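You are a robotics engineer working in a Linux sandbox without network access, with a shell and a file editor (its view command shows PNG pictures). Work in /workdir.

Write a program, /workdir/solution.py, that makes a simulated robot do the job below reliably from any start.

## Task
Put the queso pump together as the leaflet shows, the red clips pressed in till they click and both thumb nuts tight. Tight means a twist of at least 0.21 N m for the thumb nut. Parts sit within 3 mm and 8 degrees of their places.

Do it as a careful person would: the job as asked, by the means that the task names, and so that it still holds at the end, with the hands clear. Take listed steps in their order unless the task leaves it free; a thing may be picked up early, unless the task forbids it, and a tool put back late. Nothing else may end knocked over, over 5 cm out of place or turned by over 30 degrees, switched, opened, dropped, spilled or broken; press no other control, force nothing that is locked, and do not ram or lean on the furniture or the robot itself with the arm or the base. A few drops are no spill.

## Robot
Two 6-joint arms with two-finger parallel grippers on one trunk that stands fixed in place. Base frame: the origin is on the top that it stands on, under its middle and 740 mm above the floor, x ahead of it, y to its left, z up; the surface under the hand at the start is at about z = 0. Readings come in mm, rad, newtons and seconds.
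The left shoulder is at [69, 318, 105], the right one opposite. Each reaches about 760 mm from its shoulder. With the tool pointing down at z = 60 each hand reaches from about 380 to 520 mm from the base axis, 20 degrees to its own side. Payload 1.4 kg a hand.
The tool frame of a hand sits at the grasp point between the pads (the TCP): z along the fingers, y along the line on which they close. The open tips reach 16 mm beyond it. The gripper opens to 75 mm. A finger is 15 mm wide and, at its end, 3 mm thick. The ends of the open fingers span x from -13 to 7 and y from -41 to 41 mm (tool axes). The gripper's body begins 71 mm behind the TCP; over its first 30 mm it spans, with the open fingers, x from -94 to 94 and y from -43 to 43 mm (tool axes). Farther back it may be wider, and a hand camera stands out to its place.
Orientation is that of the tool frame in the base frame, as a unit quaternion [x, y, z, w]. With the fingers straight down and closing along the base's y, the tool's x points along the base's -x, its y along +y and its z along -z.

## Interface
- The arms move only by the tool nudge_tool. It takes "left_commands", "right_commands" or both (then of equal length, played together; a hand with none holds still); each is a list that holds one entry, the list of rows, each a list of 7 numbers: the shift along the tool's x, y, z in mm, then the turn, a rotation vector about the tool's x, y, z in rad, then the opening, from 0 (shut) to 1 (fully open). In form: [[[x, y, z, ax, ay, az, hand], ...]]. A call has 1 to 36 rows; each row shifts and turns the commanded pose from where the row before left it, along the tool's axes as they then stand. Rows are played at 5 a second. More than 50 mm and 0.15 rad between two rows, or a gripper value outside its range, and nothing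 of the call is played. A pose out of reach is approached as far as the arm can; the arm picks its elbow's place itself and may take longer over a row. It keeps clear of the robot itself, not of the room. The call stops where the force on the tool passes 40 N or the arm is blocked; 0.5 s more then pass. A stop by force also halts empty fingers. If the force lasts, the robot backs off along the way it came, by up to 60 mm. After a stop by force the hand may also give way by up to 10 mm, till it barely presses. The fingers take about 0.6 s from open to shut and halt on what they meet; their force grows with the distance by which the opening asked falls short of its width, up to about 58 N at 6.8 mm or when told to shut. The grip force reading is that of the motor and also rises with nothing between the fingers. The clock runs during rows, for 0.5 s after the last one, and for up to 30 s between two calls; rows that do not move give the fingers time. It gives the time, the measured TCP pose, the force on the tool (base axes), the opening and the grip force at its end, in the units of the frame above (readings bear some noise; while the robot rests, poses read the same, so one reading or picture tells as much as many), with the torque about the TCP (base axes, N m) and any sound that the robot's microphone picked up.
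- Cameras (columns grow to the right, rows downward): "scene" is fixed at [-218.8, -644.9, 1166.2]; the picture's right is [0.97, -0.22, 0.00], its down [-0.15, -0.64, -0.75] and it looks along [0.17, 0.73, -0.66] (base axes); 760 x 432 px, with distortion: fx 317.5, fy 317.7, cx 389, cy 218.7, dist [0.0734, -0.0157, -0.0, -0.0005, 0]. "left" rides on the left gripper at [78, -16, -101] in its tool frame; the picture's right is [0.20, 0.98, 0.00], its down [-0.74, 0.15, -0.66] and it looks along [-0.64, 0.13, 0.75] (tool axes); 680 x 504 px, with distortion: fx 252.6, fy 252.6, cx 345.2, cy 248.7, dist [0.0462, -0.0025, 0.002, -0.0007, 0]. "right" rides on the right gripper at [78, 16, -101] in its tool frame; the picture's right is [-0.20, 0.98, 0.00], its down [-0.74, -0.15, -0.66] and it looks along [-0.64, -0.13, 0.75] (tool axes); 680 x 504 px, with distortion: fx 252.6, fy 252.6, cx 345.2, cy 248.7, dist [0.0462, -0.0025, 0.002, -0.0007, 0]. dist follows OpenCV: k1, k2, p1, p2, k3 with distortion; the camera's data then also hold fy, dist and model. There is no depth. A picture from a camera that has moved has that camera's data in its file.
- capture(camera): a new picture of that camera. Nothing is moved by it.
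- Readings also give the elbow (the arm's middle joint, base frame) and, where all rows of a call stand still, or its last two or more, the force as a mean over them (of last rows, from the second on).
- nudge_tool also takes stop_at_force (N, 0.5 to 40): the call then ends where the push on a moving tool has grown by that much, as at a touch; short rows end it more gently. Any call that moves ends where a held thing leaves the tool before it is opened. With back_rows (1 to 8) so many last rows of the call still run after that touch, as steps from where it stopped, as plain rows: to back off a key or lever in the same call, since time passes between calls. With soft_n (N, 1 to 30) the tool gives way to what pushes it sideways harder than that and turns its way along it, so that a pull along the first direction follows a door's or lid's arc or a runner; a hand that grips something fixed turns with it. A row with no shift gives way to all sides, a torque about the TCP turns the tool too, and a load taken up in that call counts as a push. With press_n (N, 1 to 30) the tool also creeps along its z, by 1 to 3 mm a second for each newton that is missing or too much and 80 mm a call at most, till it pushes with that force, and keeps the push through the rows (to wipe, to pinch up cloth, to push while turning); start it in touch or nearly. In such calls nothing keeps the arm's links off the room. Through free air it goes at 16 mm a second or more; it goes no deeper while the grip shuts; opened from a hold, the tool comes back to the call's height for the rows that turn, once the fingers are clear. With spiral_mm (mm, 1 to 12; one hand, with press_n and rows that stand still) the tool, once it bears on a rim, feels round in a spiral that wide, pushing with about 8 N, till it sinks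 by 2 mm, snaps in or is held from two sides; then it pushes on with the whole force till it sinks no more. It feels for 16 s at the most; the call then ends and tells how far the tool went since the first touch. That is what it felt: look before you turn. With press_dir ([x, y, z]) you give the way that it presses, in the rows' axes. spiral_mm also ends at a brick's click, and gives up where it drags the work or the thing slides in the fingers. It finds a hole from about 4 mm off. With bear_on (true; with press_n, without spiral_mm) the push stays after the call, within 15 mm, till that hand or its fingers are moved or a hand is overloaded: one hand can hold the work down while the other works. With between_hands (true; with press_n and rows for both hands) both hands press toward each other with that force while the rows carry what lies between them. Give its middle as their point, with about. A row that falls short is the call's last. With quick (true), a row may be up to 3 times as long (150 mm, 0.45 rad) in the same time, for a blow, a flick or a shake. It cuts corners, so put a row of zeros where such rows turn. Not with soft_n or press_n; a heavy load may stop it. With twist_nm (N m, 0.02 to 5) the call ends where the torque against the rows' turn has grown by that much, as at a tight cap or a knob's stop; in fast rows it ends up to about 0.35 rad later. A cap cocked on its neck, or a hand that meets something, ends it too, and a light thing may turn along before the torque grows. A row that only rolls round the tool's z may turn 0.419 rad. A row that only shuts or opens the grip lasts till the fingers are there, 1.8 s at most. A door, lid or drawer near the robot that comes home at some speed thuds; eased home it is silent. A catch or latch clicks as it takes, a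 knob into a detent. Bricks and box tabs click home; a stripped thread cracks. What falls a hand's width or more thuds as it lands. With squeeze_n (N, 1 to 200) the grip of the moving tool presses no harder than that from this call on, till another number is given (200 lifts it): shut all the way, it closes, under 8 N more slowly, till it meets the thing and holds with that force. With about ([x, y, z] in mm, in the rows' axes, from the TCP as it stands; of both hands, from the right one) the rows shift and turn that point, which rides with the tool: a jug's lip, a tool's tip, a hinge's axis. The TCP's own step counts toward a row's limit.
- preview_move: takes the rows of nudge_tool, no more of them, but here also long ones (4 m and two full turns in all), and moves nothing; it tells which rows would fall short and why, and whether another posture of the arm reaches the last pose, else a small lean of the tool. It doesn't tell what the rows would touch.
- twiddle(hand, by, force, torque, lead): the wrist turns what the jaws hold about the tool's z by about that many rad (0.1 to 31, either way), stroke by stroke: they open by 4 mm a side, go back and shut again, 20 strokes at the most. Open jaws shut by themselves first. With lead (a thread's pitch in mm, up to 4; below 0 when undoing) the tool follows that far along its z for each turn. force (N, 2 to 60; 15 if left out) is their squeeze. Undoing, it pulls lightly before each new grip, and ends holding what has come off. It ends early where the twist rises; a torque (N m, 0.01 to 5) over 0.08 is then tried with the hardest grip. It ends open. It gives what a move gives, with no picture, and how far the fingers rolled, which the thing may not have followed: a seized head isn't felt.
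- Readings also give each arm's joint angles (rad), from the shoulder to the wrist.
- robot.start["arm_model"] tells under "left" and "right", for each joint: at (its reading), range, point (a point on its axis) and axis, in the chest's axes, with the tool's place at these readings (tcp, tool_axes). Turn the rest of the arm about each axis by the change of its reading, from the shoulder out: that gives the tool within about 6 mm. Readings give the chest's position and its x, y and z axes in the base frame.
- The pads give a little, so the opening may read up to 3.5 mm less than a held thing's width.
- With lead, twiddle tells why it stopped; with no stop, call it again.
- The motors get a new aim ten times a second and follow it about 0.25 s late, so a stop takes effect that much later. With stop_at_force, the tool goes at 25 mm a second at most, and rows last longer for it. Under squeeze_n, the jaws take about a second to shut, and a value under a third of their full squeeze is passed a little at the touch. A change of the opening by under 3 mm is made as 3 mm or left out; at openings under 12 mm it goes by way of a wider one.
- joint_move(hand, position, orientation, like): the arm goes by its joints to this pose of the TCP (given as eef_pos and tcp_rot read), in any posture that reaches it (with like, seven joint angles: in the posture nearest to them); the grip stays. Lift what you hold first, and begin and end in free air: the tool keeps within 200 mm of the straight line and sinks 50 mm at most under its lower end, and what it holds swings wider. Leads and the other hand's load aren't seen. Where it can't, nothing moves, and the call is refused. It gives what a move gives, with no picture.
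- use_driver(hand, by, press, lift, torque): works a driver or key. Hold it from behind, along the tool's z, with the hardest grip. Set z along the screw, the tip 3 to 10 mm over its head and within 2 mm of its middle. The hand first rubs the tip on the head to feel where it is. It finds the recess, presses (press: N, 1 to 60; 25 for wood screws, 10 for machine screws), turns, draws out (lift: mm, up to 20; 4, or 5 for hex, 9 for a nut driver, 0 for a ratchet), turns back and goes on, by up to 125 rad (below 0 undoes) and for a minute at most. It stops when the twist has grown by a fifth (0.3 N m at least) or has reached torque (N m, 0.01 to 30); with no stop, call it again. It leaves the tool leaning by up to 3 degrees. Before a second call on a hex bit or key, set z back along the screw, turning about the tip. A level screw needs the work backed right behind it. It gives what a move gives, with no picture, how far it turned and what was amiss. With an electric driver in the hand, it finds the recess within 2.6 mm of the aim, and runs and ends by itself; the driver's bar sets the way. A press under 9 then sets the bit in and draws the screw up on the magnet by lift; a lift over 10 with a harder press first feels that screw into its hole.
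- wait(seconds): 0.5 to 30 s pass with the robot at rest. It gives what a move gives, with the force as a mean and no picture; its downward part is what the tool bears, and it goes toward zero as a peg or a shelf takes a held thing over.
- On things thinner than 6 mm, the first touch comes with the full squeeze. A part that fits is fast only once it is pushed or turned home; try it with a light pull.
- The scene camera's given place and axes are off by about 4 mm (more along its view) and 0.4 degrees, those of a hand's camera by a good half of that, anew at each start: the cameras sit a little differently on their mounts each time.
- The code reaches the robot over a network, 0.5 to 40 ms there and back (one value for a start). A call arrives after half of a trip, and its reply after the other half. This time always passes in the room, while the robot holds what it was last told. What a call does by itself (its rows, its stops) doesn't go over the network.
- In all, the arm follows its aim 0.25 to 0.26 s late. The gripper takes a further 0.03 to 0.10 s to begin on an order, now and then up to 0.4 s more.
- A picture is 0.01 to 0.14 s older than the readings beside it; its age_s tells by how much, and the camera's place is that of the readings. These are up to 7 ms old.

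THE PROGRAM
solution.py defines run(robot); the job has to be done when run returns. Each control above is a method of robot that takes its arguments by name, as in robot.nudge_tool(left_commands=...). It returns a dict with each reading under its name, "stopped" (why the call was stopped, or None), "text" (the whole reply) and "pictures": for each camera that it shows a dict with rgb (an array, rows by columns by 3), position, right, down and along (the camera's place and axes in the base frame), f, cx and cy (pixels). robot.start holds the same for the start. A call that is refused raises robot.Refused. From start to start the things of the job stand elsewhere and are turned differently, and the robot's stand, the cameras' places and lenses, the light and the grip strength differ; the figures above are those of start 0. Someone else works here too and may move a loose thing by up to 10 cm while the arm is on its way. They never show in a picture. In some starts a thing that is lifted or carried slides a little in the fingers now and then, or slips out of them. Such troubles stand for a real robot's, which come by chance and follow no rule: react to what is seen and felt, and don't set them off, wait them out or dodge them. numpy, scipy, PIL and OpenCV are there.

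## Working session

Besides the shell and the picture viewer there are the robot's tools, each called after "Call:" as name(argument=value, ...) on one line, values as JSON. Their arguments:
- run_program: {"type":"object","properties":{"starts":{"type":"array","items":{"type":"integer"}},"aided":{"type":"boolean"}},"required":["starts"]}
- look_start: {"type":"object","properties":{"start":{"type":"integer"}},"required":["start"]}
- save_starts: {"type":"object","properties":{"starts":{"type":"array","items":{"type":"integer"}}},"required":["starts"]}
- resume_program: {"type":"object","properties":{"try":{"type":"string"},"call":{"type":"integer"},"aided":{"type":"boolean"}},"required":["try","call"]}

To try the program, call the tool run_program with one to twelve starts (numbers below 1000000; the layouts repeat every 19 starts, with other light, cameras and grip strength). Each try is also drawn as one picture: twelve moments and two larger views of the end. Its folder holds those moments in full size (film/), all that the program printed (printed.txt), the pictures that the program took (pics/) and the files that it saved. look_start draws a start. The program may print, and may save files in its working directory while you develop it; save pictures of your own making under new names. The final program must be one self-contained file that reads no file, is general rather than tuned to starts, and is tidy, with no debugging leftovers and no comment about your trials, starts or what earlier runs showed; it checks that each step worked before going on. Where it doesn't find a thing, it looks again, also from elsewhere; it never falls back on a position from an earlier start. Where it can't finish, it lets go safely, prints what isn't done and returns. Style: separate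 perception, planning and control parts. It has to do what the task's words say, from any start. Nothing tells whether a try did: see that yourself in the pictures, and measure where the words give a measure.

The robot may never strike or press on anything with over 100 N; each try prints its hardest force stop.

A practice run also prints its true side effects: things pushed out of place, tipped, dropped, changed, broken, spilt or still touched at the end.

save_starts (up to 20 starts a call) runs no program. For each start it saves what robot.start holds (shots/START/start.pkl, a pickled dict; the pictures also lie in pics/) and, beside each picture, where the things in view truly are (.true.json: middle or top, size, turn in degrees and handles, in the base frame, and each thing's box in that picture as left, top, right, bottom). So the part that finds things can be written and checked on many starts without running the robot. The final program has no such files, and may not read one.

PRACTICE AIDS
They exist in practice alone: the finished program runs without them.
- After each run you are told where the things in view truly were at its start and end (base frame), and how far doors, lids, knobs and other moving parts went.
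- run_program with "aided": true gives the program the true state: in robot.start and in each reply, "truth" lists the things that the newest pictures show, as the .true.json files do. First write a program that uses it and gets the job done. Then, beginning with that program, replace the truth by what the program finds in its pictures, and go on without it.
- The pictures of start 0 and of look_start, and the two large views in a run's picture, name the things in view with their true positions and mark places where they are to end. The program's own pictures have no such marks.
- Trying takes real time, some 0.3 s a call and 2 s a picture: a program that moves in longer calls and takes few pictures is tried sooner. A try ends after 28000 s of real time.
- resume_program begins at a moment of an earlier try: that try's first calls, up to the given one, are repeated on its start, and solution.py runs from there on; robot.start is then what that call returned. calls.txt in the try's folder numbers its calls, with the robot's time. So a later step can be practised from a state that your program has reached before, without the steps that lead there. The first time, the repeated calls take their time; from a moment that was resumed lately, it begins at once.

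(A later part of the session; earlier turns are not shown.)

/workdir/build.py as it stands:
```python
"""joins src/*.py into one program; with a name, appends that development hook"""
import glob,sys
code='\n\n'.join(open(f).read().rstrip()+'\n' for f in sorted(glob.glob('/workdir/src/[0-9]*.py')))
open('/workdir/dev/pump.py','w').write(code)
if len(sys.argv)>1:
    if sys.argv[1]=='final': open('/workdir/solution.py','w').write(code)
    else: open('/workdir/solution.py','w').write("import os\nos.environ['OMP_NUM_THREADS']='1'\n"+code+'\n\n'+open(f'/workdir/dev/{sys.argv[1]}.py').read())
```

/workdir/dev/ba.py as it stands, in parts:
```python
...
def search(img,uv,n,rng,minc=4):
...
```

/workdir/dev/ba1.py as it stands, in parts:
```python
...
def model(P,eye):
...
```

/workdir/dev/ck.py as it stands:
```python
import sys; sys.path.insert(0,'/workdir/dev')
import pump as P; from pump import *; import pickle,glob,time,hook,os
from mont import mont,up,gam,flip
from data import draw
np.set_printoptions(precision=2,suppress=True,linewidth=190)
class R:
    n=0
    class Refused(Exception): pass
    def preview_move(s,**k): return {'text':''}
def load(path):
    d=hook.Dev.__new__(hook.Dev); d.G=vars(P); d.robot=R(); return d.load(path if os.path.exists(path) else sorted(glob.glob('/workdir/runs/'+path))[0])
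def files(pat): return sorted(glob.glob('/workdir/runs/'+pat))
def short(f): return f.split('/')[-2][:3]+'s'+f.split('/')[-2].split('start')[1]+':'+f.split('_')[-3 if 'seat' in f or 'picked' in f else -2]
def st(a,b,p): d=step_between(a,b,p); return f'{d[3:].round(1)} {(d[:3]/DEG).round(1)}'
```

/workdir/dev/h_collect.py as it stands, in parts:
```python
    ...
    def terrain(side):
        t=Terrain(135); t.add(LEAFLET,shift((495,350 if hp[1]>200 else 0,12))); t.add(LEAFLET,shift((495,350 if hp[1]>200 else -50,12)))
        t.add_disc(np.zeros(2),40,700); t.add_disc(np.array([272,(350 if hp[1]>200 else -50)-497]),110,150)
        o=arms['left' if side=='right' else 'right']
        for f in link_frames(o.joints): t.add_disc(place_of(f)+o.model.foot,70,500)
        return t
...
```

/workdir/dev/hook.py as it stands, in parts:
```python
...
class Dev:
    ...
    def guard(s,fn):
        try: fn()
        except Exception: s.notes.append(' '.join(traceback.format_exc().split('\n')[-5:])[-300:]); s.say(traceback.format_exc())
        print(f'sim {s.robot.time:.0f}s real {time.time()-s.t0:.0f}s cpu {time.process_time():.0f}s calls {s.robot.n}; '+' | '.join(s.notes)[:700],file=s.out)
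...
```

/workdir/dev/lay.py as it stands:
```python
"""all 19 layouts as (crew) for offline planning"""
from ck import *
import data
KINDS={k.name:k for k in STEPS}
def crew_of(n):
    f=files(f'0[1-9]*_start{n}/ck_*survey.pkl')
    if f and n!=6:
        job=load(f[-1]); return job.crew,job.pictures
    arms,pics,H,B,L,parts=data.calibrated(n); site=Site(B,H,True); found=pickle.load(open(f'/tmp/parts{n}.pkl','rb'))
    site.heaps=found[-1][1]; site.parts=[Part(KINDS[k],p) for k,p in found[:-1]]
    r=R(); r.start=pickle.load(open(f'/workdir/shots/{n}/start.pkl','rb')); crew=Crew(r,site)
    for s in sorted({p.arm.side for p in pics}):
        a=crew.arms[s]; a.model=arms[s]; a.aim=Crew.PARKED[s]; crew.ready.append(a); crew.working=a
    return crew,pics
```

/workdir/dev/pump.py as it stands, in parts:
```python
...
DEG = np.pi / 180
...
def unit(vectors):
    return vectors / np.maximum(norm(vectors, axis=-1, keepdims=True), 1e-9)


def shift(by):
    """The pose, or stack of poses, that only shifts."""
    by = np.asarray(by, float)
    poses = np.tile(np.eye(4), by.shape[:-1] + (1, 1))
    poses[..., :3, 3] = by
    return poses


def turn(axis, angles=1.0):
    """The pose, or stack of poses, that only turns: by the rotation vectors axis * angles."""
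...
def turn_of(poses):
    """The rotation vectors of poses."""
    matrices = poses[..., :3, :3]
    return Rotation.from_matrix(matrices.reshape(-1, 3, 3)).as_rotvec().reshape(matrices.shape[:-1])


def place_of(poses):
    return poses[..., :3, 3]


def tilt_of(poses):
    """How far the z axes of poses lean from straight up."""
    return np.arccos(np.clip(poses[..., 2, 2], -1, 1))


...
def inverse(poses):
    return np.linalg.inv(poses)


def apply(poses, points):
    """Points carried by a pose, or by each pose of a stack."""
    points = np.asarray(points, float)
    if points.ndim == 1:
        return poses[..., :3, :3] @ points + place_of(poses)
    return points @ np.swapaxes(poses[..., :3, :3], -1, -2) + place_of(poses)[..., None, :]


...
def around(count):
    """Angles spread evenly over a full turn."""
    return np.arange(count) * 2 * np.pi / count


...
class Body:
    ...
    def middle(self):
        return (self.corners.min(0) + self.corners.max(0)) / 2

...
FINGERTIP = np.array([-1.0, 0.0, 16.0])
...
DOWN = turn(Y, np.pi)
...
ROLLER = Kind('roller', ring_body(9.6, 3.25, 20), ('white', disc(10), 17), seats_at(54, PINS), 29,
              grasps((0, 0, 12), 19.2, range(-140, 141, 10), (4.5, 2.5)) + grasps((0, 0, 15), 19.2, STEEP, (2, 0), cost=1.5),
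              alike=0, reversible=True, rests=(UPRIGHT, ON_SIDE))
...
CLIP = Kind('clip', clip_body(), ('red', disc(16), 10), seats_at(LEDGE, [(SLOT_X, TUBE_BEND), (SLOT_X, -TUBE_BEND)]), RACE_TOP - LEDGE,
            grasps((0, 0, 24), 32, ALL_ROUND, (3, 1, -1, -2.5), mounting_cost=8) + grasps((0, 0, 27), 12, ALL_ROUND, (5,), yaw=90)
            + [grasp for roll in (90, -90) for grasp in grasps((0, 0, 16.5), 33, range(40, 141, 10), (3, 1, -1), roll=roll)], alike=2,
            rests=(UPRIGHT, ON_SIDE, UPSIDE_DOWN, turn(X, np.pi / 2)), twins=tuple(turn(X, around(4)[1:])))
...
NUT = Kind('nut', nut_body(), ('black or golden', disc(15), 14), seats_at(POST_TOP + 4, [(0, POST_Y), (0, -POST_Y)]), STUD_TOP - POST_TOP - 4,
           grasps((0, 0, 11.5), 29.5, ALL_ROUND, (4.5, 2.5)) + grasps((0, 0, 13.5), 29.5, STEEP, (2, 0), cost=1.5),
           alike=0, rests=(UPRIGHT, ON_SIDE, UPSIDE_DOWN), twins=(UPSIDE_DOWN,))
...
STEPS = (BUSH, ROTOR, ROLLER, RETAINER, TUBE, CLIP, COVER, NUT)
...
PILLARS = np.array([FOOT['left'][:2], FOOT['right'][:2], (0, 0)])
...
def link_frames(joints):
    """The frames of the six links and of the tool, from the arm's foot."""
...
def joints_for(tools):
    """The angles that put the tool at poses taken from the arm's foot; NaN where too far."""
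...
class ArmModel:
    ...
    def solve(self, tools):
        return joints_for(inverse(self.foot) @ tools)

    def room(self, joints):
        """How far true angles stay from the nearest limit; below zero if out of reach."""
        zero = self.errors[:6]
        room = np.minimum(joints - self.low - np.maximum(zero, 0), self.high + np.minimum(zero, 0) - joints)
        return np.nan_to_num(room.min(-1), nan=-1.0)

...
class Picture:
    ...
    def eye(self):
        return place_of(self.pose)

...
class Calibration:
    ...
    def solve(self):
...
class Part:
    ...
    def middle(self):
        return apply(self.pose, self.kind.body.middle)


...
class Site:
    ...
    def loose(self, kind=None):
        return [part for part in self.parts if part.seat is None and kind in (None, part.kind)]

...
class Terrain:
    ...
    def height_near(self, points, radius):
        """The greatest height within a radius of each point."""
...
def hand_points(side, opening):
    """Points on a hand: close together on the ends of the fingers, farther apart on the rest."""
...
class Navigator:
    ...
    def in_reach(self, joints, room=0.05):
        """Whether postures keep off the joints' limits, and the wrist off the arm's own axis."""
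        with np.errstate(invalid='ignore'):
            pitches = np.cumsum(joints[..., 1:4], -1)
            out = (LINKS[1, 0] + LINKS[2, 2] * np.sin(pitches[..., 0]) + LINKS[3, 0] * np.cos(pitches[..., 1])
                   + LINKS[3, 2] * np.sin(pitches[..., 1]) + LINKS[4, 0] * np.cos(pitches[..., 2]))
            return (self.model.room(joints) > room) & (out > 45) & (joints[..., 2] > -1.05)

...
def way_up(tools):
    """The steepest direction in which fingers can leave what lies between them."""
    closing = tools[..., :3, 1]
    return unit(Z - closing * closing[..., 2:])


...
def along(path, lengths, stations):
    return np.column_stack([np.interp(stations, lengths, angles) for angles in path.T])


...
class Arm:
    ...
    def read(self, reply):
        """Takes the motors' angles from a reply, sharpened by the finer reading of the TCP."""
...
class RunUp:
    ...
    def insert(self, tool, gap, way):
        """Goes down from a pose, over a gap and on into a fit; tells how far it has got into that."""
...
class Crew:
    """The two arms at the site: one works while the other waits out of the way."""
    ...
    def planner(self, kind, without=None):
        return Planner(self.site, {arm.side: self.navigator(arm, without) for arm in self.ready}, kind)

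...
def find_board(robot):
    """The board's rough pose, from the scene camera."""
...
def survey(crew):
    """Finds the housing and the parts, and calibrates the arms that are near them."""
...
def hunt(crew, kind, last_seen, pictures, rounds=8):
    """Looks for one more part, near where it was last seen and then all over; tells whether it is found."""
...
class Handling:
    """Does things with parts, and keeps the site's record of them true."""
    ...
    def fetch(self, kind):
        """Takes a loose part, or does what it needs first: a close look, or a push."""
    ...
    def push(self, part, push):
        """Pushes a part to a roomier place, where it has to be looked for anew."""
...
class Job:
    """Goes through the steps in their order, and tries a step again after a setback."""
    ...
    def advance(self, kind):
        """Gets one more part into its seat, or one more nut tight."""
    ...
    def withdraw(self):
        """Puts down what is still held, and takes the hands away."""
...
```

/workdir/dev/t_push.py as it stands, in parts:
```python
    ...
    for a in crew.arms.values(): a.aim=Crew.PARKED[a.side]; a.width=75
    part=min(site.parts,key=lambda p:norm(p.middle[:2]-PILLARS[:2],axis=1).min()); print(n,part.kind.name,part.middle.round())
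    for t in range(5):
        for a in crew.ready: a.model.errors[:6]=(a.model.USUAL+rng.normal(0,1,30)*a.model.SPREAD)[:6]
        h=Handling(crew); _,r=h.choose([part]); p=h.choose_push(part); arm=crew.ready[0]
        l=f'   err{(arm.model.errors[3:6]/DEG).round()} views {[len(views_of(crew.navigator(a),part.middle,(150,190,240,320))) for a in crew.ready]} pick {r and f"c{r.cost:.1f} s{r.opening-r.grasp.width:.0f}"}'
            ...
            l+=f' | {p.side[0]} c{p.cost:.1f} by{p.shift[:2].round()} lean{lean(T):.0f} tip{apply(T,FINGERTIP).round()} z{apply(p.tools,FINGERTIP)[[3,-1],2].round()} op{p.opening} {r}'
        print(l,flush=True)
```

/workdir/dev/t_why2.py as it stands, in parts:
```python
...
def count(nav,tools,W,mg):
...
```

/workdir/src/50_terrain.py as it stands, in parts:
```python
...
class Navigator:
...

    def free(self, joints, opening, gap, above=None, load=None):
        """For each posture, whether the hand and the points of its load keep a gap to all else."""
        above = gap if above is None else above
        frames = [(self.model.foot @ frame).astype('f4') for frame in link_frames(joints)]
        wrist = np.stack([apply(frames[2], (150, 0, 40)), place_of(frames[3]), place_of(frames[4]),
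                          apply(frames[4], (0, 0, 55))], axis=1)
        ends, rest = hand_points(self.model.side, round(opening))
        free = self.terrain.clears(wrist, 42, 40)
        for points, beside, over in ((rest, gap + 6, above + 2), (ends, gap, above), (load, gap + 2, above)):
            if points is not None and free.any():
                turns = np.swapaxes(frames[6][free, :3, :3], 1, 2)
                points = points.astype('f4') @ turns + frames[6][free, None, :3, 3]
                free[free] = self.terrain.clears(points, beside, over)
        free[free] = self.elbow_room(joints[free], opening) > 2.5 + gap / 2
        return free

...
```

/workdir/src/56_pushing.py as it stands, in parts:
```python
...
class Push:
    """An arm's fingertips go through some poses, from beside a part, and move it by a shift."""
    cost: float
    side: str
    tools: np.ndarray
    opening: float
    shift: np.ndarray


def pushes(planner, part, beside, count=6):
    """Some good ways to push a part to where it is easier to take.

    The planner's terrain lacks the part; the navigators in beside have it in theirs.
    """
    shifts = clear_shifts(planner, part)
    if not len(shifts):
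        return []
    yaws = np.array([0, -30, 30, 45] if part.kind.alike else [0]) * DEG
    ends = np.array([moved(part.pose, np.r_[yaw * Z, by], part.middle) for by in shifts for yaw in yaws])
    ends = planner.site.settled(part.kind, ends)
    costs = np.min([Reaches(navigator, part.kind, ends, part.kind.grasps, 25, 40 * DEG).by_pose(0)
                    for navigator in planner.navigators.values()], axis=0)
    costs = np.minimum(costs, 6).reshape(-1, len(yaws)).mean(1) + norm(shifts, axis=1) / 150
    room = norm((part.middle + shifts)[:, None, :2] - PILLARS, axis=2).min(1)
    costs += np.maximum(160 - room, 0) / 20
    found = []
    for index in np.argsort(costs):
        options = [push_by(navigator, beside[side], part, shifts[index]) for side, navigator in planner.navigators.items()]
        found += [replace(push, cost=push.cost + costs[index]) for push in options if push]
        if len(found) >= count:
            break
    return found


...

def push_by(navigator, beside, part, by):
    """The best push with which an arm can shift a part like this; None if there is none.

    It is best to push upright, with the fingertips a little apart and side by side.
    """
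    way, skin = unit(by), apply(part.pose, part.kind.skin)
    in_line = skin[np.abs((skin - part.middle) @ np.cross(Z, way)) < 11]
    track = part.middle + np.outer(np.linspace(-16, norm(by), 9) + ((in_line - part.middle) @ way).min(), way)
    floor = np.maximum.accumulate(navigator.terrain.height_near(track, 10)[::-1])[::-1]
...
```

Call:
run_program(starts=[1,5,7])

```text
start 1: the program ran to its end; ended at 39 s after 806 calls; force stops 0; side effects: none; picture: runs/021_start1/film.png
truly, at the start (base frame, mm): pump housing middle [325.0, -50.0, 70.0], turned -90.0 degrees; bronze bush middle [186.0, 276.0, 17.0], turned 147.0 degrees; black rotor middle [250.0, 118.0, 29.0], turned 101.0 degrees; white roller middle [478.0, 61.0, 22.0], turned 59.0 degrees; white roller middle [191.0, 164.0, 22.0], turned -148.0 degrees; white roller middle [180.0, -360.0, 22.0], turned -95.0 degrees; white roller middle [315.0, -313.0, 22.0], turned -172.0 degrees; blue retainer middle [314.0, 244.0, 22.0], turned -55.0 degrees; pump tube middle [421.0, 172.0, 19.0], turned 0.0 degrees; clear cover middle [411.0, -265.0, 35.0], turned -90.0 degrees; red tube clip middle [79.0, -53.0, 6.0], turned 41.0 degrees; red tube clip middle [285.0, -387.0, 15.0], turned 44.0 degrees; thumb nut middle [183.0, -19.0, 21.0], turned -69.0 degrees; thumb nut middle [463.0, -90.0, 21.0], turned 62.0 degrees; brown prep board middle [436.0, -50.0, 6.0], turned -90.0 degrees; loose red shirt middle [272.0, -547.0, 44.0], its own corners (two of the hem, then the upper outer ends) [[177.0, -557.0, 5.0], [282.0, -528.0, 2.0], [192.0, -677.0, 12.0], [202.0, -488.0, 1.0]], the middle of its top edge [383.0, -580.0, 5.0], 12% lying open
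truly, at the end (base frame, mm): pump housing middle [325.0, -50.0, 70.0], turned -90.0 degrees; bronze bush middle [186.0, 276.0, 17.0], turned 147.0 degrees; black rotor middle [250.0, 118.0, 29.0], turned 101.0 degrees; white roller middle [478.0, 61.0, 22.0], turned 59.0 degrees; white roller middle [191.0, 164.0, 22.0], turned -148.0 degrees; white roller middle [180.0, -360.0, 22.0], turned -95.0 degrees; white roller middle [315.0, -313.0, 22.0], turned -172.0 degrees; blue retainer middle [314.0, 244.0, 22.0], turned -55.0 degrees; pump tube middle [421.0, 172.0, 19.0], turned 0.0 degrees; clear cover middle [411.0, -265.0, 35.0], turned -90.0 degrees; red tube clip middle [79.0, -53.0, 6.0], turned 41.0 degrees; red tube clip middle [285.0, -387.0, 15.0], turned 44.0 degrees; thumb nut middle [183.0, -19.0, 21.0], turned -69.0 degrees; thumb nut middle [463.0, -90.0, 21.0], turned 62.0 degrees; brown prep board middle [436.0, -50.0, 6.0], turned -90.0 degrees; loose red shirt middle [272.0, -547.0, 44.0], its own corners (two of the hem, then the upper outer ends) [[177.0, -557.0, 5.0], [282.0, -528.0, 2.0], [192.0, -677.0, 12.0], [202.0, -488.0, 1.0]], the middle of its top edge [383.0, -580.0, 5.0], 12% lying open
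800

start 5: the program ran to its end; ended at 33 s after 806 calls; force stops 0; side effects: none; picture: runs/021_start5/film.png
truly, at the start (base frame, mm): pump housing middle [325.0, -50.0, 70.0], turned -90.0 degrees; bronze bush middle [458.0, 4.0, 17.0], turned -19.0 degrees; black rotor middle [290.0, 152.0, 29.0], turned 2.0 degrees; white roller middle [228.0, 174.0, 22.0], turned 20.0 degrees; white roller middle [478.0, 69.0, 22.0], turned 169.0 degrees; white roller middle [180.0, -362.0, 22.0], turned -92.0 degrees; white roller middle [479.0, -172.0, 22.0], turned 75.0 degrees; blue retainer middle [219.0, 265.0, 22.0], turned 125.0 degrees; pump tube middle [494.0, 248.0, 19.0], turned 108.0 degrees; clear cover middle [420.0, -349.0, 35.0], turned -169.0 degrees; red tube clip middle [309.0, -173.0, 18.0], turned -38.0 degrees; red tube clip middle [243.0, -390.0, 14.0], turned -17.0 degrees; thumb nut middle [155.0, -40.0, 14.0], turned 8.0 degrees; thumb nut middle [443.0, -213.0, 21.0], turned 97.0 degrees; brown prep board middle [436.0, -50.0, 6.0], turned -90.0 degrees; loose red shirt middle [272.0, -547.0, 44.0], its own corners (two of the hem, then the upper outer ends) [[177.0, -557.0, 5.0], [282.0, -528.0, 2.0], [192.0, -677.0, 12.0], [202.0, -488.0, 1.0]], the middle of its top edge [383.0, -580.0, 5.0], 12% lying open
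truly, at the end (base frame, mm): pump housing middle [325.0, -50.0, 70.0], turned -90.0 degrees; bronze bush middle [458.0, 4.0, 17.0], turned -19.0 degrees; black rotor middle [290.0, 152.0, 29.0], turned 2.0 degrees; white roller middle [228.0, 174.0, 22.0], turned 20.0 degrees; white roller middle [478.0, 69.0, 22.0], turned 169.0 degrees; white roller middle [180.0, -362.0, 22.0], turned -92.0 degrees; white roller middle [479.0, -172.0, 22.0], turned 75.0 degrees; blue retainer middle [219.0, 265.0, 22.0], turned 125.0 degrees; pump tube middle [494.0, 248.0, 19.0], turned 108.0 degrees; clear cover middle [420.0, -349.0, 35.0], turned -169.0 degrees; red tube clip middle [309.0, -173.0, 18.0], turned -38.0 degrees; red tube clip middle [243.0, -390.0, 14.0], turned -17.0 degrees; thumb nut middle [155.0, -40.0, 14.0], turned 8.0 degrees; thumb nut middle [443.0, -213.0, 21.0], turned 97.0 degrees; brown prep board middle [436.0, -50.0, 6.0], turned -90.0 degrees; loose red shirt middle [272.0, -547.0, 44.0], its own corners (two of the hem, then the upper outer ends) [[177.0, -557.0, 5.0], [282.0, -528.0, 2.0], [192.0, -677.0, 12.0], [202.0, -488.0, 1.0]], the middle of its top edge [383.0, -580.0, 5.0], 12% lying open
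800

start 7: the program ran to its end; ended at 19 s after 806 calls; force stops 0; side effects: none; picture: runs/021_start7/film.png
truly, at the start (base frame, mm): pump housing middle [325.0, -50.0, 70.0], turned -90.0 degrees; bronze bush middle [458.0, 40.0, 17.0], turned -10.0 degrees; black rotor middle [297.0, 115.0, 29.0], turned 149.0 degrees; white roller middle [243.0, 181.0, 22.0], turned 44.0 degrees; white roller middle [145.0, 250.0, 9.0], turned -86.0 degrees; white roller middle [188.0, -369.0, 22.0], turned 21.0 degrees; white roller middle [437.0, -143.0, 22.0], turned -7.0 degrees; blue retainer middle [311.0, 262.0, 22.0], turned -20.0 degrees; pump tube middle [421.0, 172.0, 19.0], turned 0.0 degrees; clear cover middle [411.0, -265.0, 35.0], turned -90.0 degrees; red tube clip middle [180.0, -90.0, 18.0], turned 130.0 degrees; red tube clip middle [310.0, -388.0, 13.0], turned -46.0 degrees; thumb nut middle [133.0, -99.0, 9.0], turned -9.0 degrees; thumb nut middle [323.0, -278.0, 21.0], turned -179.0 degrees; brown prep board middle [436.0, -50.0, 6.0], turned -90.0 degrees; loose red shirt middle [272.0, -547.0, 44.0], its own corners (two of the hem, then the upper outer ends) [[177.0, -557.0, 5.0], [282.0, -528.0, 2.0], [192.0, -677.0, 12.0], [202.0, -488.0, 1.0]], the middle of its top edge [383.0, -580.0, 5.0], 12% lying open
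truly, at the end (base frame, mm): pump housing middle [325.0, -50.0, 70.0], turned -90.0 degrees; bronze bush middle [458.0, 40.0, 17.0], turned -10.0 degrees; black rotor middle [297.0, 115.0, 29.0], turned 149.0 degrees; white roller middle [243.0, 181.0, 22.0], turned 44.0 degrees; white roller middle [145.0, 250.0, 9.0], turned -86.0 degrees; white roller middle [188.0, -369.0, 22.0], turned 21.0 degrees; white roller middle [437.0, -143.0, 22.0], turned -7.0 degrees; blue retainer middle [311.0, 262.0, 22.0], turned -20.0 degrees; pump tube middle [421.0, 172.0, 19.0], turned 0.0 degrees; clear cover middle [411.0, -265.0, 35.0], turned -90.0 degrees; red tube clip middle [180.0, -90.0, 18.0], turned 130.0 degrees; red tube clip middle [310.0, -388.0, 13.0], turned -46.0 degrees; thumb nut middle [133.0, -99.0, 9.0], turned -9.0 degrees; thumb nut middle [323.0, -278.0, 21.0], turned -179.0 degrees; brown prep board middle [436.0, -50.0, 6.0], turned -90.0 degrees; loose red shirt middle [272.0, -547.0, 44.0], its own corners (two of the hem, then the upper outer ends) [[177.0, -557.0, 5.0], [282.0, -528.0, 2.0], [192.0, -677.0, 12.0], [202.0, -488.0, 1.0]], the middle of its top edge [383.0, -580.0, 5.0], 12% lying open
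800
```

```bash
cd /workdir; cat > dev/t_self2.py <<'E'
from ck import *
import re
from mont import scatter
D=[d for f in files('019_*/prev.pkl')+files('021_*/prev.pkl') for d in pickle.load(open(f,'rb'))]
B=[];OK=[];BAD=[]
for T0,T,op,t in D:
    if t.startswith('every'): OK.append((joints_for(T),op)); continue
    m=re.search(r'short by ([\d.]+) mm and ([\d.]+) rad',t)
    if not m or 'body' not in t: continue
    S=inverse(T0)@T; f1=1-float(m[1])/norm(place_of(S)); q=joints_for(T0@shift(f1*place_of(S))@turn(f1*turn_of(S)))
    if np.isfinite(q).all(): B.append((q,op))
    if 'no clear' in t: BAD.append((joints_for(T),op))
print(len(OK),len(B),len(BAD)); pickle.dump((OK,B,BAD),open('/tmp/self2.pkl','wb'))
W=[];U=[]
for q,op in OK+B:
    e,r=hand_points('left',op); pts=np.vstack([e[::6],r]); f=link_frames(q); w=apply(f[6],pts); W.append(w[(np.abs(w)<(80,135,120)).all(1)])
    u=apply(inverse(f[1])@f[6],pts); U.append(u[norm(u[:,:2],axis=1)<62])
W=np.vstack(W);U=np.vstack(U); sub=lambda A:A[::1+len(A)//9000]
def front(A,ax,ay,az,cell):
    key=np.floor(A[:,[ay,az]]/cell).astype(int); out={}
    for k,v in zip(map(tuple,key),A[:,ax]): out.setdefault(k,[]).append(v)
    return {k:np.sort(v)[min(2,len(v)-1)] for k,v in out.items() if len(v)>25}
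W[:,1]=np.abs(W[:,1]); F=front(W[W[:,0]>-5],0,1,2,10)
print('base: least free x by |y| (cols) and z (rows)'); print('    ',' '.join(f'{y*10:3d}' for y in range(13)))
for z in range(11,-2,-1): print(f'{z*10:4d}',' '.join(f'{F[y,z]:3.0f}' if (y,z) in F else '  .' for y in range(13)))
U[:,1]=np.abs(U[:,1]); F=front(U[U[:,0]>-5],0,1,2,10)
print('upper arm'); 
for z in range(16,-8,-1): print(f'{z*10:4d}',' '.join(f'{F[y,z]:3.0f}' if (y,z) in F else '  .' for y in range(6)))
E
OMP_NUM_THREADS=1 python3 dev/t_self2.py
```

```text
1599 3505 3345
base: least free x by |y| (cols) and z (rows)
       0  10  20  30  40  50  60  70  80  90 100 110 120
 110  40  34  30   4  -3  -5  -5  -5  -5  -5  -5  -5  -5
 100  47  47  37  20  12  -0  -4  -5  -5  -5  -5  -5  -5
  90  53  52  45  34  13  11  -4  -5  -5  -5  -5  -5  -5
  80  52  49  47  46  27  -3  -4  -4  -5  -5  -5  -5  -5
  70  52  49  49  43  29  13  -4  -4  -4  -5  -5  -5  -5
  60  52  51  49  40  22  10  -2  -4  -5  -5  -5  -5  -5
  50  49  49  46  42  38  37  29  23  -3  -3  -4  -5  -5
  40  48  47  44  39  39  43  43  36  37   9  -1  -5  -5
  30  44  44  40  38  39  42  43  42  38  28  16  -5  -5
  20  39  39  37  36  37  39  41  37  34  28  19  -4  -5
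  10  36  39  38  30  33  35  37  32  32  26  13  -4  -5
   0  38  41  35  33  34  37  36  32  27  11  11  -1  -3
 -10  52  53  57   .   .   .  51  46   3   3   3   3  -3
upper arm
 160   .   .   .   .   .   .
 150   .   .   .   .   .   .
 140   .   .   .   .   .   .
 130  30  28  27  32   .   .
 120  21  20  17  20  23   .
 110  21  17  14  14   8  12
 100  20  17  12   0   2   1
  90  19  15   1  -0   0   2
  80  19  14   1  -1  -3  -0
  70  20   9   0  -4  -3  -4
  60  19  11   0  -4  -4  -4
  50  26  13  -0  -5  -4  -5
  40  28  17   1  -4  -5  -5
  30  29  21   4  -4  -5  -5
  20  29  25   7  -3  -3  -5
  10  31  25   8  -1  -4  -4
   0  31  26  15   6  -2  -5
 -10  34  27  14  11  -3  -3
 -20  30  25  18  -1  -3   2
 -30  27  27   6   1  -0  -4
 -40  12  12   6   1  -3  -3
 -50  10   8  -1  -3  -3  -4
 -60   7  -1   0  -3  -3  -4
 -70  -1  -2  -4  -4  -4  -3
```

```bash
cd /workdir; python3 - <<'E'
def sub(f,a,b,n=1):
    s=open('src/'+f).read(); assert s.count(a)>=1,(f,a); open('src/'+f,'w').write(s.replace(a,b) if n==0 else s.replace(a,b,n))
s=open('src/56_pushing.py').read()
a=s.index('def push_by')
s=s[:a]+'''def track_behind(terrain, part, by):
    """The way of a fingertip that comes up from behind a part and pushes it; None if it would pass over it."""
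    way, skin = unit(by), apply(part.pose, part.kind.skin)
    in_line = skin[np.abs((skin - part.middle) @ np.cross(Z, way)) < 11]
    track = part.middle + np.outer(np.linspace(-16, norm(by), 9) + ((in_line - part.middle) @ way).min(), way)
    floor = np.maximum.accumulate(terrain.height_near(track, 10)[::-1])[::-1]
    track[:, 2] = np.r_[floor[0], floor[:-1]] + 3
    return track if track[0, 2] < in_line[:, 2].max() - 5 and track[-1, 2] < terrain.height_near(track[-1] + 15 * way, 0) + 8 else None


def track_on_top(terrain, part, by):
    """The way of a fingertip that bears on top of a part and drags it along."""
    skin = apply(part.pose, part.kind.skin)
    top = skin[norm((skin - part.middle)[:, :2], axis=1) < 9, 2].max()
    track = part.middle + np.outer(np.r_[0, np.linspace(0, 1, 8)], by)
    track[:, 2] = np.maximum(top + np.r_[3, np.full(8, -Push.BEARING)], terrain.height_near(track, 10) + 2)
    return track


def push_along(navigator, beside, part, track):
    """The best poses in which fingertips can go along a track: upright, a little apart and side by side."""
    way = unit((track[-1] - track[0]) * (1, 1, 0))
    overlap = max(apply(part.pose, part.kind.skin)[:, 2].max() - track[0, 2], 0) * (track[0, 2] <= track[1, 2])
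    leans = turn(Z, around(18))[:, None] @ turn(Y, np.arange(10, 61, 10) * DEG) @ turn(Z, -around(18))[:, None]
    turns = (np.vstack([np.eye(4)[None], *leans])[:, None] @ turn(Z, around(24)) @ DOWN).reshape(-1, 4, 4)
    lean, in_file = np.pi - tilt_of(turns), np.abs(turns[:, :3, 1] @ way)
    tools = shift(track[:, None] + np.outer(6 * np.sin(lean), Z)) @ turns @ shift(-FINGERTIP)
    farther_back = overlap * (0.3 * in_file + np.maximum(turns[:, :3, 2] @ way / np.cos(lean), 0))
    tools[0] = shift(np.outer(-farther_back, way)) @ tools[0]
    postures = navigator.model.solve(np.array([shift(25 * way_up(tools[0])) @ tools[0], *tools]))
    costs = (lean / (40 * DEG)) ** 2 + in_file + 0.04 / np.maximum(navigator.model.room(postures).min(0), 0.03)
    for opening, gap, cost in ((10, 4, 0.0), (6, 2, 1.0)):
        free = navigator.in_reach(postures).all(0)
        for index, station in enumerate(postures):
            free[free] = (beside if index < 1 + (overlap > 0) else navigator).free(station[free], opening, gap, 0.5)
        if free.any():
            best = np.where(free, costs, np.inf).argmin()
            return costs[best] + cost, tools[:, best], opening
    return None
'''
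s=s.replace('''        options = [push_by(navigator, beside[side], part, shifts[index]) for side, navigator in planner.navigators.items()]
        found += [replace(push, cost=push.cost + costs[index]) for push in options if push]
''','''        for track_for, extra in TRACKS:
            track = track_for(planner.terrain, part, shifts[index])
            for side, navigator in planner.navigators.items():
                if track is not None and (best := push_along(navigator, beside[side], part, track)):
                    found.append(Push(best[0] + costs[index] + extra, side, *best[1:], shifts[index]))
''').replace('''    shift: np.ndarray
''','''    shift: np.ndarray

    BEARING = 4.0                    # how far below a part's top the fingertips aim when they drag it
''',1).replace('count=6','count=8')
s+='''

TRACKS = ((track_behind, 0.0), (track_on_top, 1.0))
'''
open('src/56_pushing.py','w').write(s)
E
python3 build.py; OMP_NUM_THREADS=1 python3 dev/t_push.py 2 10 > /tmp/a.txt & OMP_NUM_THREADS=1 python3 dev/t_push.py 11 13 > /tmp/b.txt; wait; cat /tmp/a.txt /tmp/b.txt
```

```text
2 nut [133. 228.   9.]
   err[-4.  3.  1.] views [47] pick None | l c10.4 by[ -0. -25.] lean10 tip[133. 228.  22.] z[15. 15.] op10 
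   err[6. 2. 2.] views [30] pick c1.6 s12 | l c2.0 by[-21. -77.] lean10 tip[133. 228.  22.] z[15. 15.] op10 
   err[-3.  1. -1.] views [49] pick None | l c9.6 by[ -0. -25.] lean20 tip[133. 228.  23.] z[16. 16.] op10 
   err[-1.  3. -7.] views [39] pick None | l c2.2 by[-21. -77.] lean20 tip[140. 258.   5.] z[5. 5.] op6 
   err[ 2.  8. -3.] views [34] pick None | l c10.7 by[  6. -24.] lean20 tip[133. 228.  23.] z[16. 16.] op6 
10 clip [140. 292.  12.]
   err[-3. -1.  5.] views [46] pick None | l c4.6 by[   5. -110.] lean40 tip[140. 292.  27.] z[20. 20.] op10 
   err[ 9.  3. -3.] views [30] pick None | l c2.9 by[   6. -140.] lean20 tip[140. 292.  25.] z[18. 18.] op10 
   err[-2. -0. -4.] views [67] pick None | l c3.4 by[   6. -140.] lean30 tip[140. 292.  26.] z[19. 19.] op10 
   err[-5.  5. -2.] views [39] pick None | l c12.0 by[-1. 25.] lean30 tip[142. 249.   6.] z[6. 6.] op6 
   err[ 9. -2. -2.] views [30] pick None | l c2.9 by[   6. -140.] lean20 tip[140. 292.  25.] z[18. 18.] op10 
11 nut [117. 236.   9.]
   err[-4.  3.  1.] views [42] pick None
   err[6. 2. 2.] views [28] pick None | l c2.6 by[  -1. -110.] lean30 tip[117. 267.   6.] z[6. 6.] op6 
   err[-3.  1. -1.] views [40] pick None
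   err[-1.  3. -7.] views [39] pick None | l c4.0 by[ 20. -77.] lean40 tip[117. 236.  25.] z[18. 18.] op6 
   err[ 2.  8. -3.] views [30] pick None
13 clip [147. 349.  14.]
   err[-3. -1.  5.] views [62] pick None | l c3.2 by[-29. 106.] lean20 tip[157. 312.  17.] z[17.  5.] op6 
   err[ 9.  3. -3.] views [42] pick None | l c2.0 by[-37. 135.] lean10 tip[157. 312.  16.] z[16.  4.] op10 
   err[-2. -0. -4.] views [25] pick None | l c3.2 by[-29. 106.] lean20 tip[157. 312.  17.] z[17.  5.] op6 
   err[-5.  5. -2.] views [52] pick None | l c3.3 by[-29. 106.] lean20 tip[157. 312.  17.] z[17.  5.] op6 
   err[ 9. -2. -2.] views [39] pick None | l c2.0 by[-37. 135.] lean10 tip[157. 312.  16.] z[16.  4.] op10 
```

```bash
cd /workdir; python3 - <<'E'
def sub(f,a,b,n=1):
    s=open('src/'+f).read(); assert s.count(a)>=1,(f,a); open('src/'+f,'w').write(s.replace(a,b) if n==0 else s.replace(a,b,n))
f='56_pushing.py'
sub(f,'''def track_on_top(terrain, part, by):
    """The way of a fingertip that bears on top of a part and drags it along."""
    skin = apply(part.pose, part.kind.skin)
    top = skin[norm((skin - part.middle)[:, :2], axis=1) < 9, 2].max()
    track = part.middle + np.outer(np.r_[0, np.linspace(0, 1, 8)], by)
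''','''def track_on_top(terrain, part, by, off_centre):
    """The way of a fingertip that bears on top of a part, on the side away from the robot, and drags it."""
    skin, outward = apply(part.pose, part.kind.skin), min(part.middle[:2] - PILLARS, key=norm)
    spot = part.middle + off_centre * part.kind.body.radius * unit(np.r_[outward, 0])
    top = skin[norm((skin - spot)[:, :2], axis=1) < 9, 2].max()
    track = spot + np.outer(np.r_[0, np.linspace(0, 1, 8)], by)
''')
sub(f,'''

TRACKS = ((track_behind, 0.0), (track_on_top, 1.0))
''','')
sub(f,'''        for track_for, extra in TRACKS:
            track = track_for(planner.terrain, part, shifts[index])
            for side, navigator in planner.navigators.items():
                if track is not None and (best := push_along(navigator, beside[side], part, track)):
                    found.append(Push(best[0] + costs[index] + extra, side, *best[1:], shifts[index]))
''','''        way = (planner.terrain, part, shifts[index])
        for extra, track in enumerate((track_behind(*way), track_on_top(*way, 0.0), track_on_top(*way, 0.4))):
            for side, navigator in planner.navigators.items():
                if track is not None and (best := push_along(navigator, beside[side], part, track)):
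                    found.append(Push(best[0] + costs[index] + extra, side, *best[1:], shifts[index]))
''')
sub(f,'for opening, gap, cost in ((10, 4, 0.0), (6, 2, 1.0)):','for opening, gap, to_robot, cost in ((10, 4, 5, 0.0), (6, 2, 3, 1.0), (6, 2, -3, 5.0)):')
sub(f,'.free(station[free], opening, gap, 0.5)','.free(station[free], opening, gap, 0.5, to_robot=to_robot)')
sub(f,'for index in np.argsort(costs):','for index in np.argsort(costs)[:24]:')
f='50_terrain.py'
sub(f,'def free(self, joints, opening, gap, above=None, load=None):','def free(self, joints, opening, gap, above=None, load=None, to_robot=None):')
sub(f,'        above = gap if above is None else above\n','        above, to_robot = gap if above is None else above, to_robot or 2.5 + gap / 2\n')
sub(f,'> 2.5 + gap / 2\n        return free','> to_robot\n        return free')
sub('../dev/t_push.py',"; print(n,part.kind.name","; site.parts=[p for p in site.parts if STEPS.index(p.kind)>=STEPS.index(part.kind)]; print(n,part.kind.name")
sub('../dev/t_push.py',"h=Handling(crew);","t0=time.time(); h=Handling(crew);")
sub('../dev/t_push.py',"print(l,flush","print(l,f'{time.time()-t0:.0f}s',flush")
E
python3 build.py; OMP_NUM_THREADS=1 python3 dev/t_push.py 2 10 > /tmp/a.txt & OMP_NUM_THREADS=1 python3 dev/t_push.py 11 > /tmp/b.txt; wait; cat /tmp/a.txt /tmp/b.txt
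cat > dev/h_near.py <<'E'
import sys; sys.path.insert(0,'/workdir/dev')
import hook
def near(robot):
    job=Job(Crew(robot,Site(find_board(robot)))); survey(job.crew); site=job.site
    part=min([p for p in site.parts if p.kind in (CLIP,NUT,ROLLER)],key=lambda p:norm(p.middle[:2]-PILLARS[:2],axis=1).min()); kind=part.kind
    for p in site.loose(kind):
        if p is not part: p.seat=-1
    job.left_to_do=lambda k: int(job.crew.held is None)
    job.next_move=lambda kind,to_seat: job.handling.fetch(kind) if site.loose(kind) and job.handling.last_seen is None else (hunt(job.crew,kind,job.handling.last_seen,[],3),setattr(job.handling,'last_seen',None))
    job.MOST_MOVES=22; job.MOST_SETBACKS=6
    try: job.advance(kind); print('HELD',kind.name)
    except Lost as e: print(e)
    job.withdraw()
def run(robot):
    dev=hook.Dev(globals(),robot); dev.guard(lambda: near(dev.robot))
E
sed -i "s/def on_push(r,self,part,push): .*/def on_push(r,self,part,push): t=f'push {part.kind.name} {part.middle.round()} by {push.shift.round()} c{push.cost:.1f} lean {180-tilt_of(push.tools[0])\/DEG:.0f} z{apply(push.tools,FINGERTIP)[[0,1,-1],2].round()}'; s.say('PUSHED',t); s.notes.append(t)/" dev/watch.py; python3 build.py h_near
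```

```text
2 nut [133. 228.   9.]
   err[-4.  3.  1.] views [50] pick None | l c2.7 by[ -0. -80.] lean30 tip[133. 228.  24.] z[17. 17.] op10  6s
   err[6. 2. 2.] views [34] pick c1.6 s12 | l c2.0 by[-21. -77.] lean10 tip[133. 228.  22.] z[15. 15.] op10  5s
   err[-3.  1. -1.] views [53] pick None | l c2.1 by[ -0. -80.] lean20 tip[133. 228.  23.] z[16. 16.] op10  6s
   err[-1.  3. -7.] views [41] pick None | l c2.1 by[ -0. -80.] lean20 tip[133. 228.  23.] z[16. 16.] op10  6s
   err[ 2.  8. -3.] views [34] pick None | l c3.5 by[ -0. -80.] lean30 tip[137. 223.  24.] z[17. 17.] op10  8s
10 clip [140. 292.  12.]
   err[-3. -1.  5.] views [46] pick None | l c4.6 by[   6. -140.] lean30 tip[140. 292.  26.] z[19. 19.] op6  5s
   err[ 9.  3. -3.] views [32] pick None | l c2.9 by[   6. -140.] lean20 tip[140. 292.  25.] z[18. 18.] op10  5s
   err[-2. -0. -4.] views [69] pick None | l c3.5 by[   6. -140.] lean30 tip[140. 292.  26.] z[19. 19.] op10  5s
   err[-5.  5. -2.] views [40] pick None | l c5.2 by[   6. -140.] lean30 tip[149. 291.  30.] z[23. 23.] op10  5s
   err[ 9. -2. -2.] views [32] pick None | l c2.9 by[   6. -140.] lean20 tip[140. 292.  25.] z[18. 18.] op10  5s
11 nut [117. 236.   9.]
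   err[-4.  3.  1.] views [49] pick None | l c8.9 by[  -1. -110.] lean30 tip[121. 231.  24.] z[17. 17.] op6  9s
   err[6. 2. 2.] views [32] pick c6.6 s7 | l c2.1 by[  -1. -110.] lean40 tip[117. 267.   7.] z[7. 7.] op10  5s
   err[-3.  1. -1.] views [47] pick None | l c8.4 by[  -1. -110.] lean20 tip[121. 231.  23.] z[16. 16.] op6  10s
   err[-1.  3. -7.] views [26] pick None | l c3.1 by[  -1. -110.] lean40 tip[117. 267.   7.] z[7. 7.] op6  5s
   err[ 2.  8. -3.] views [32] pick None | l c9.3 by[ 20. -77.] lean40 tip[121. 231.  25.] z[18. 18.] op6  14s
```

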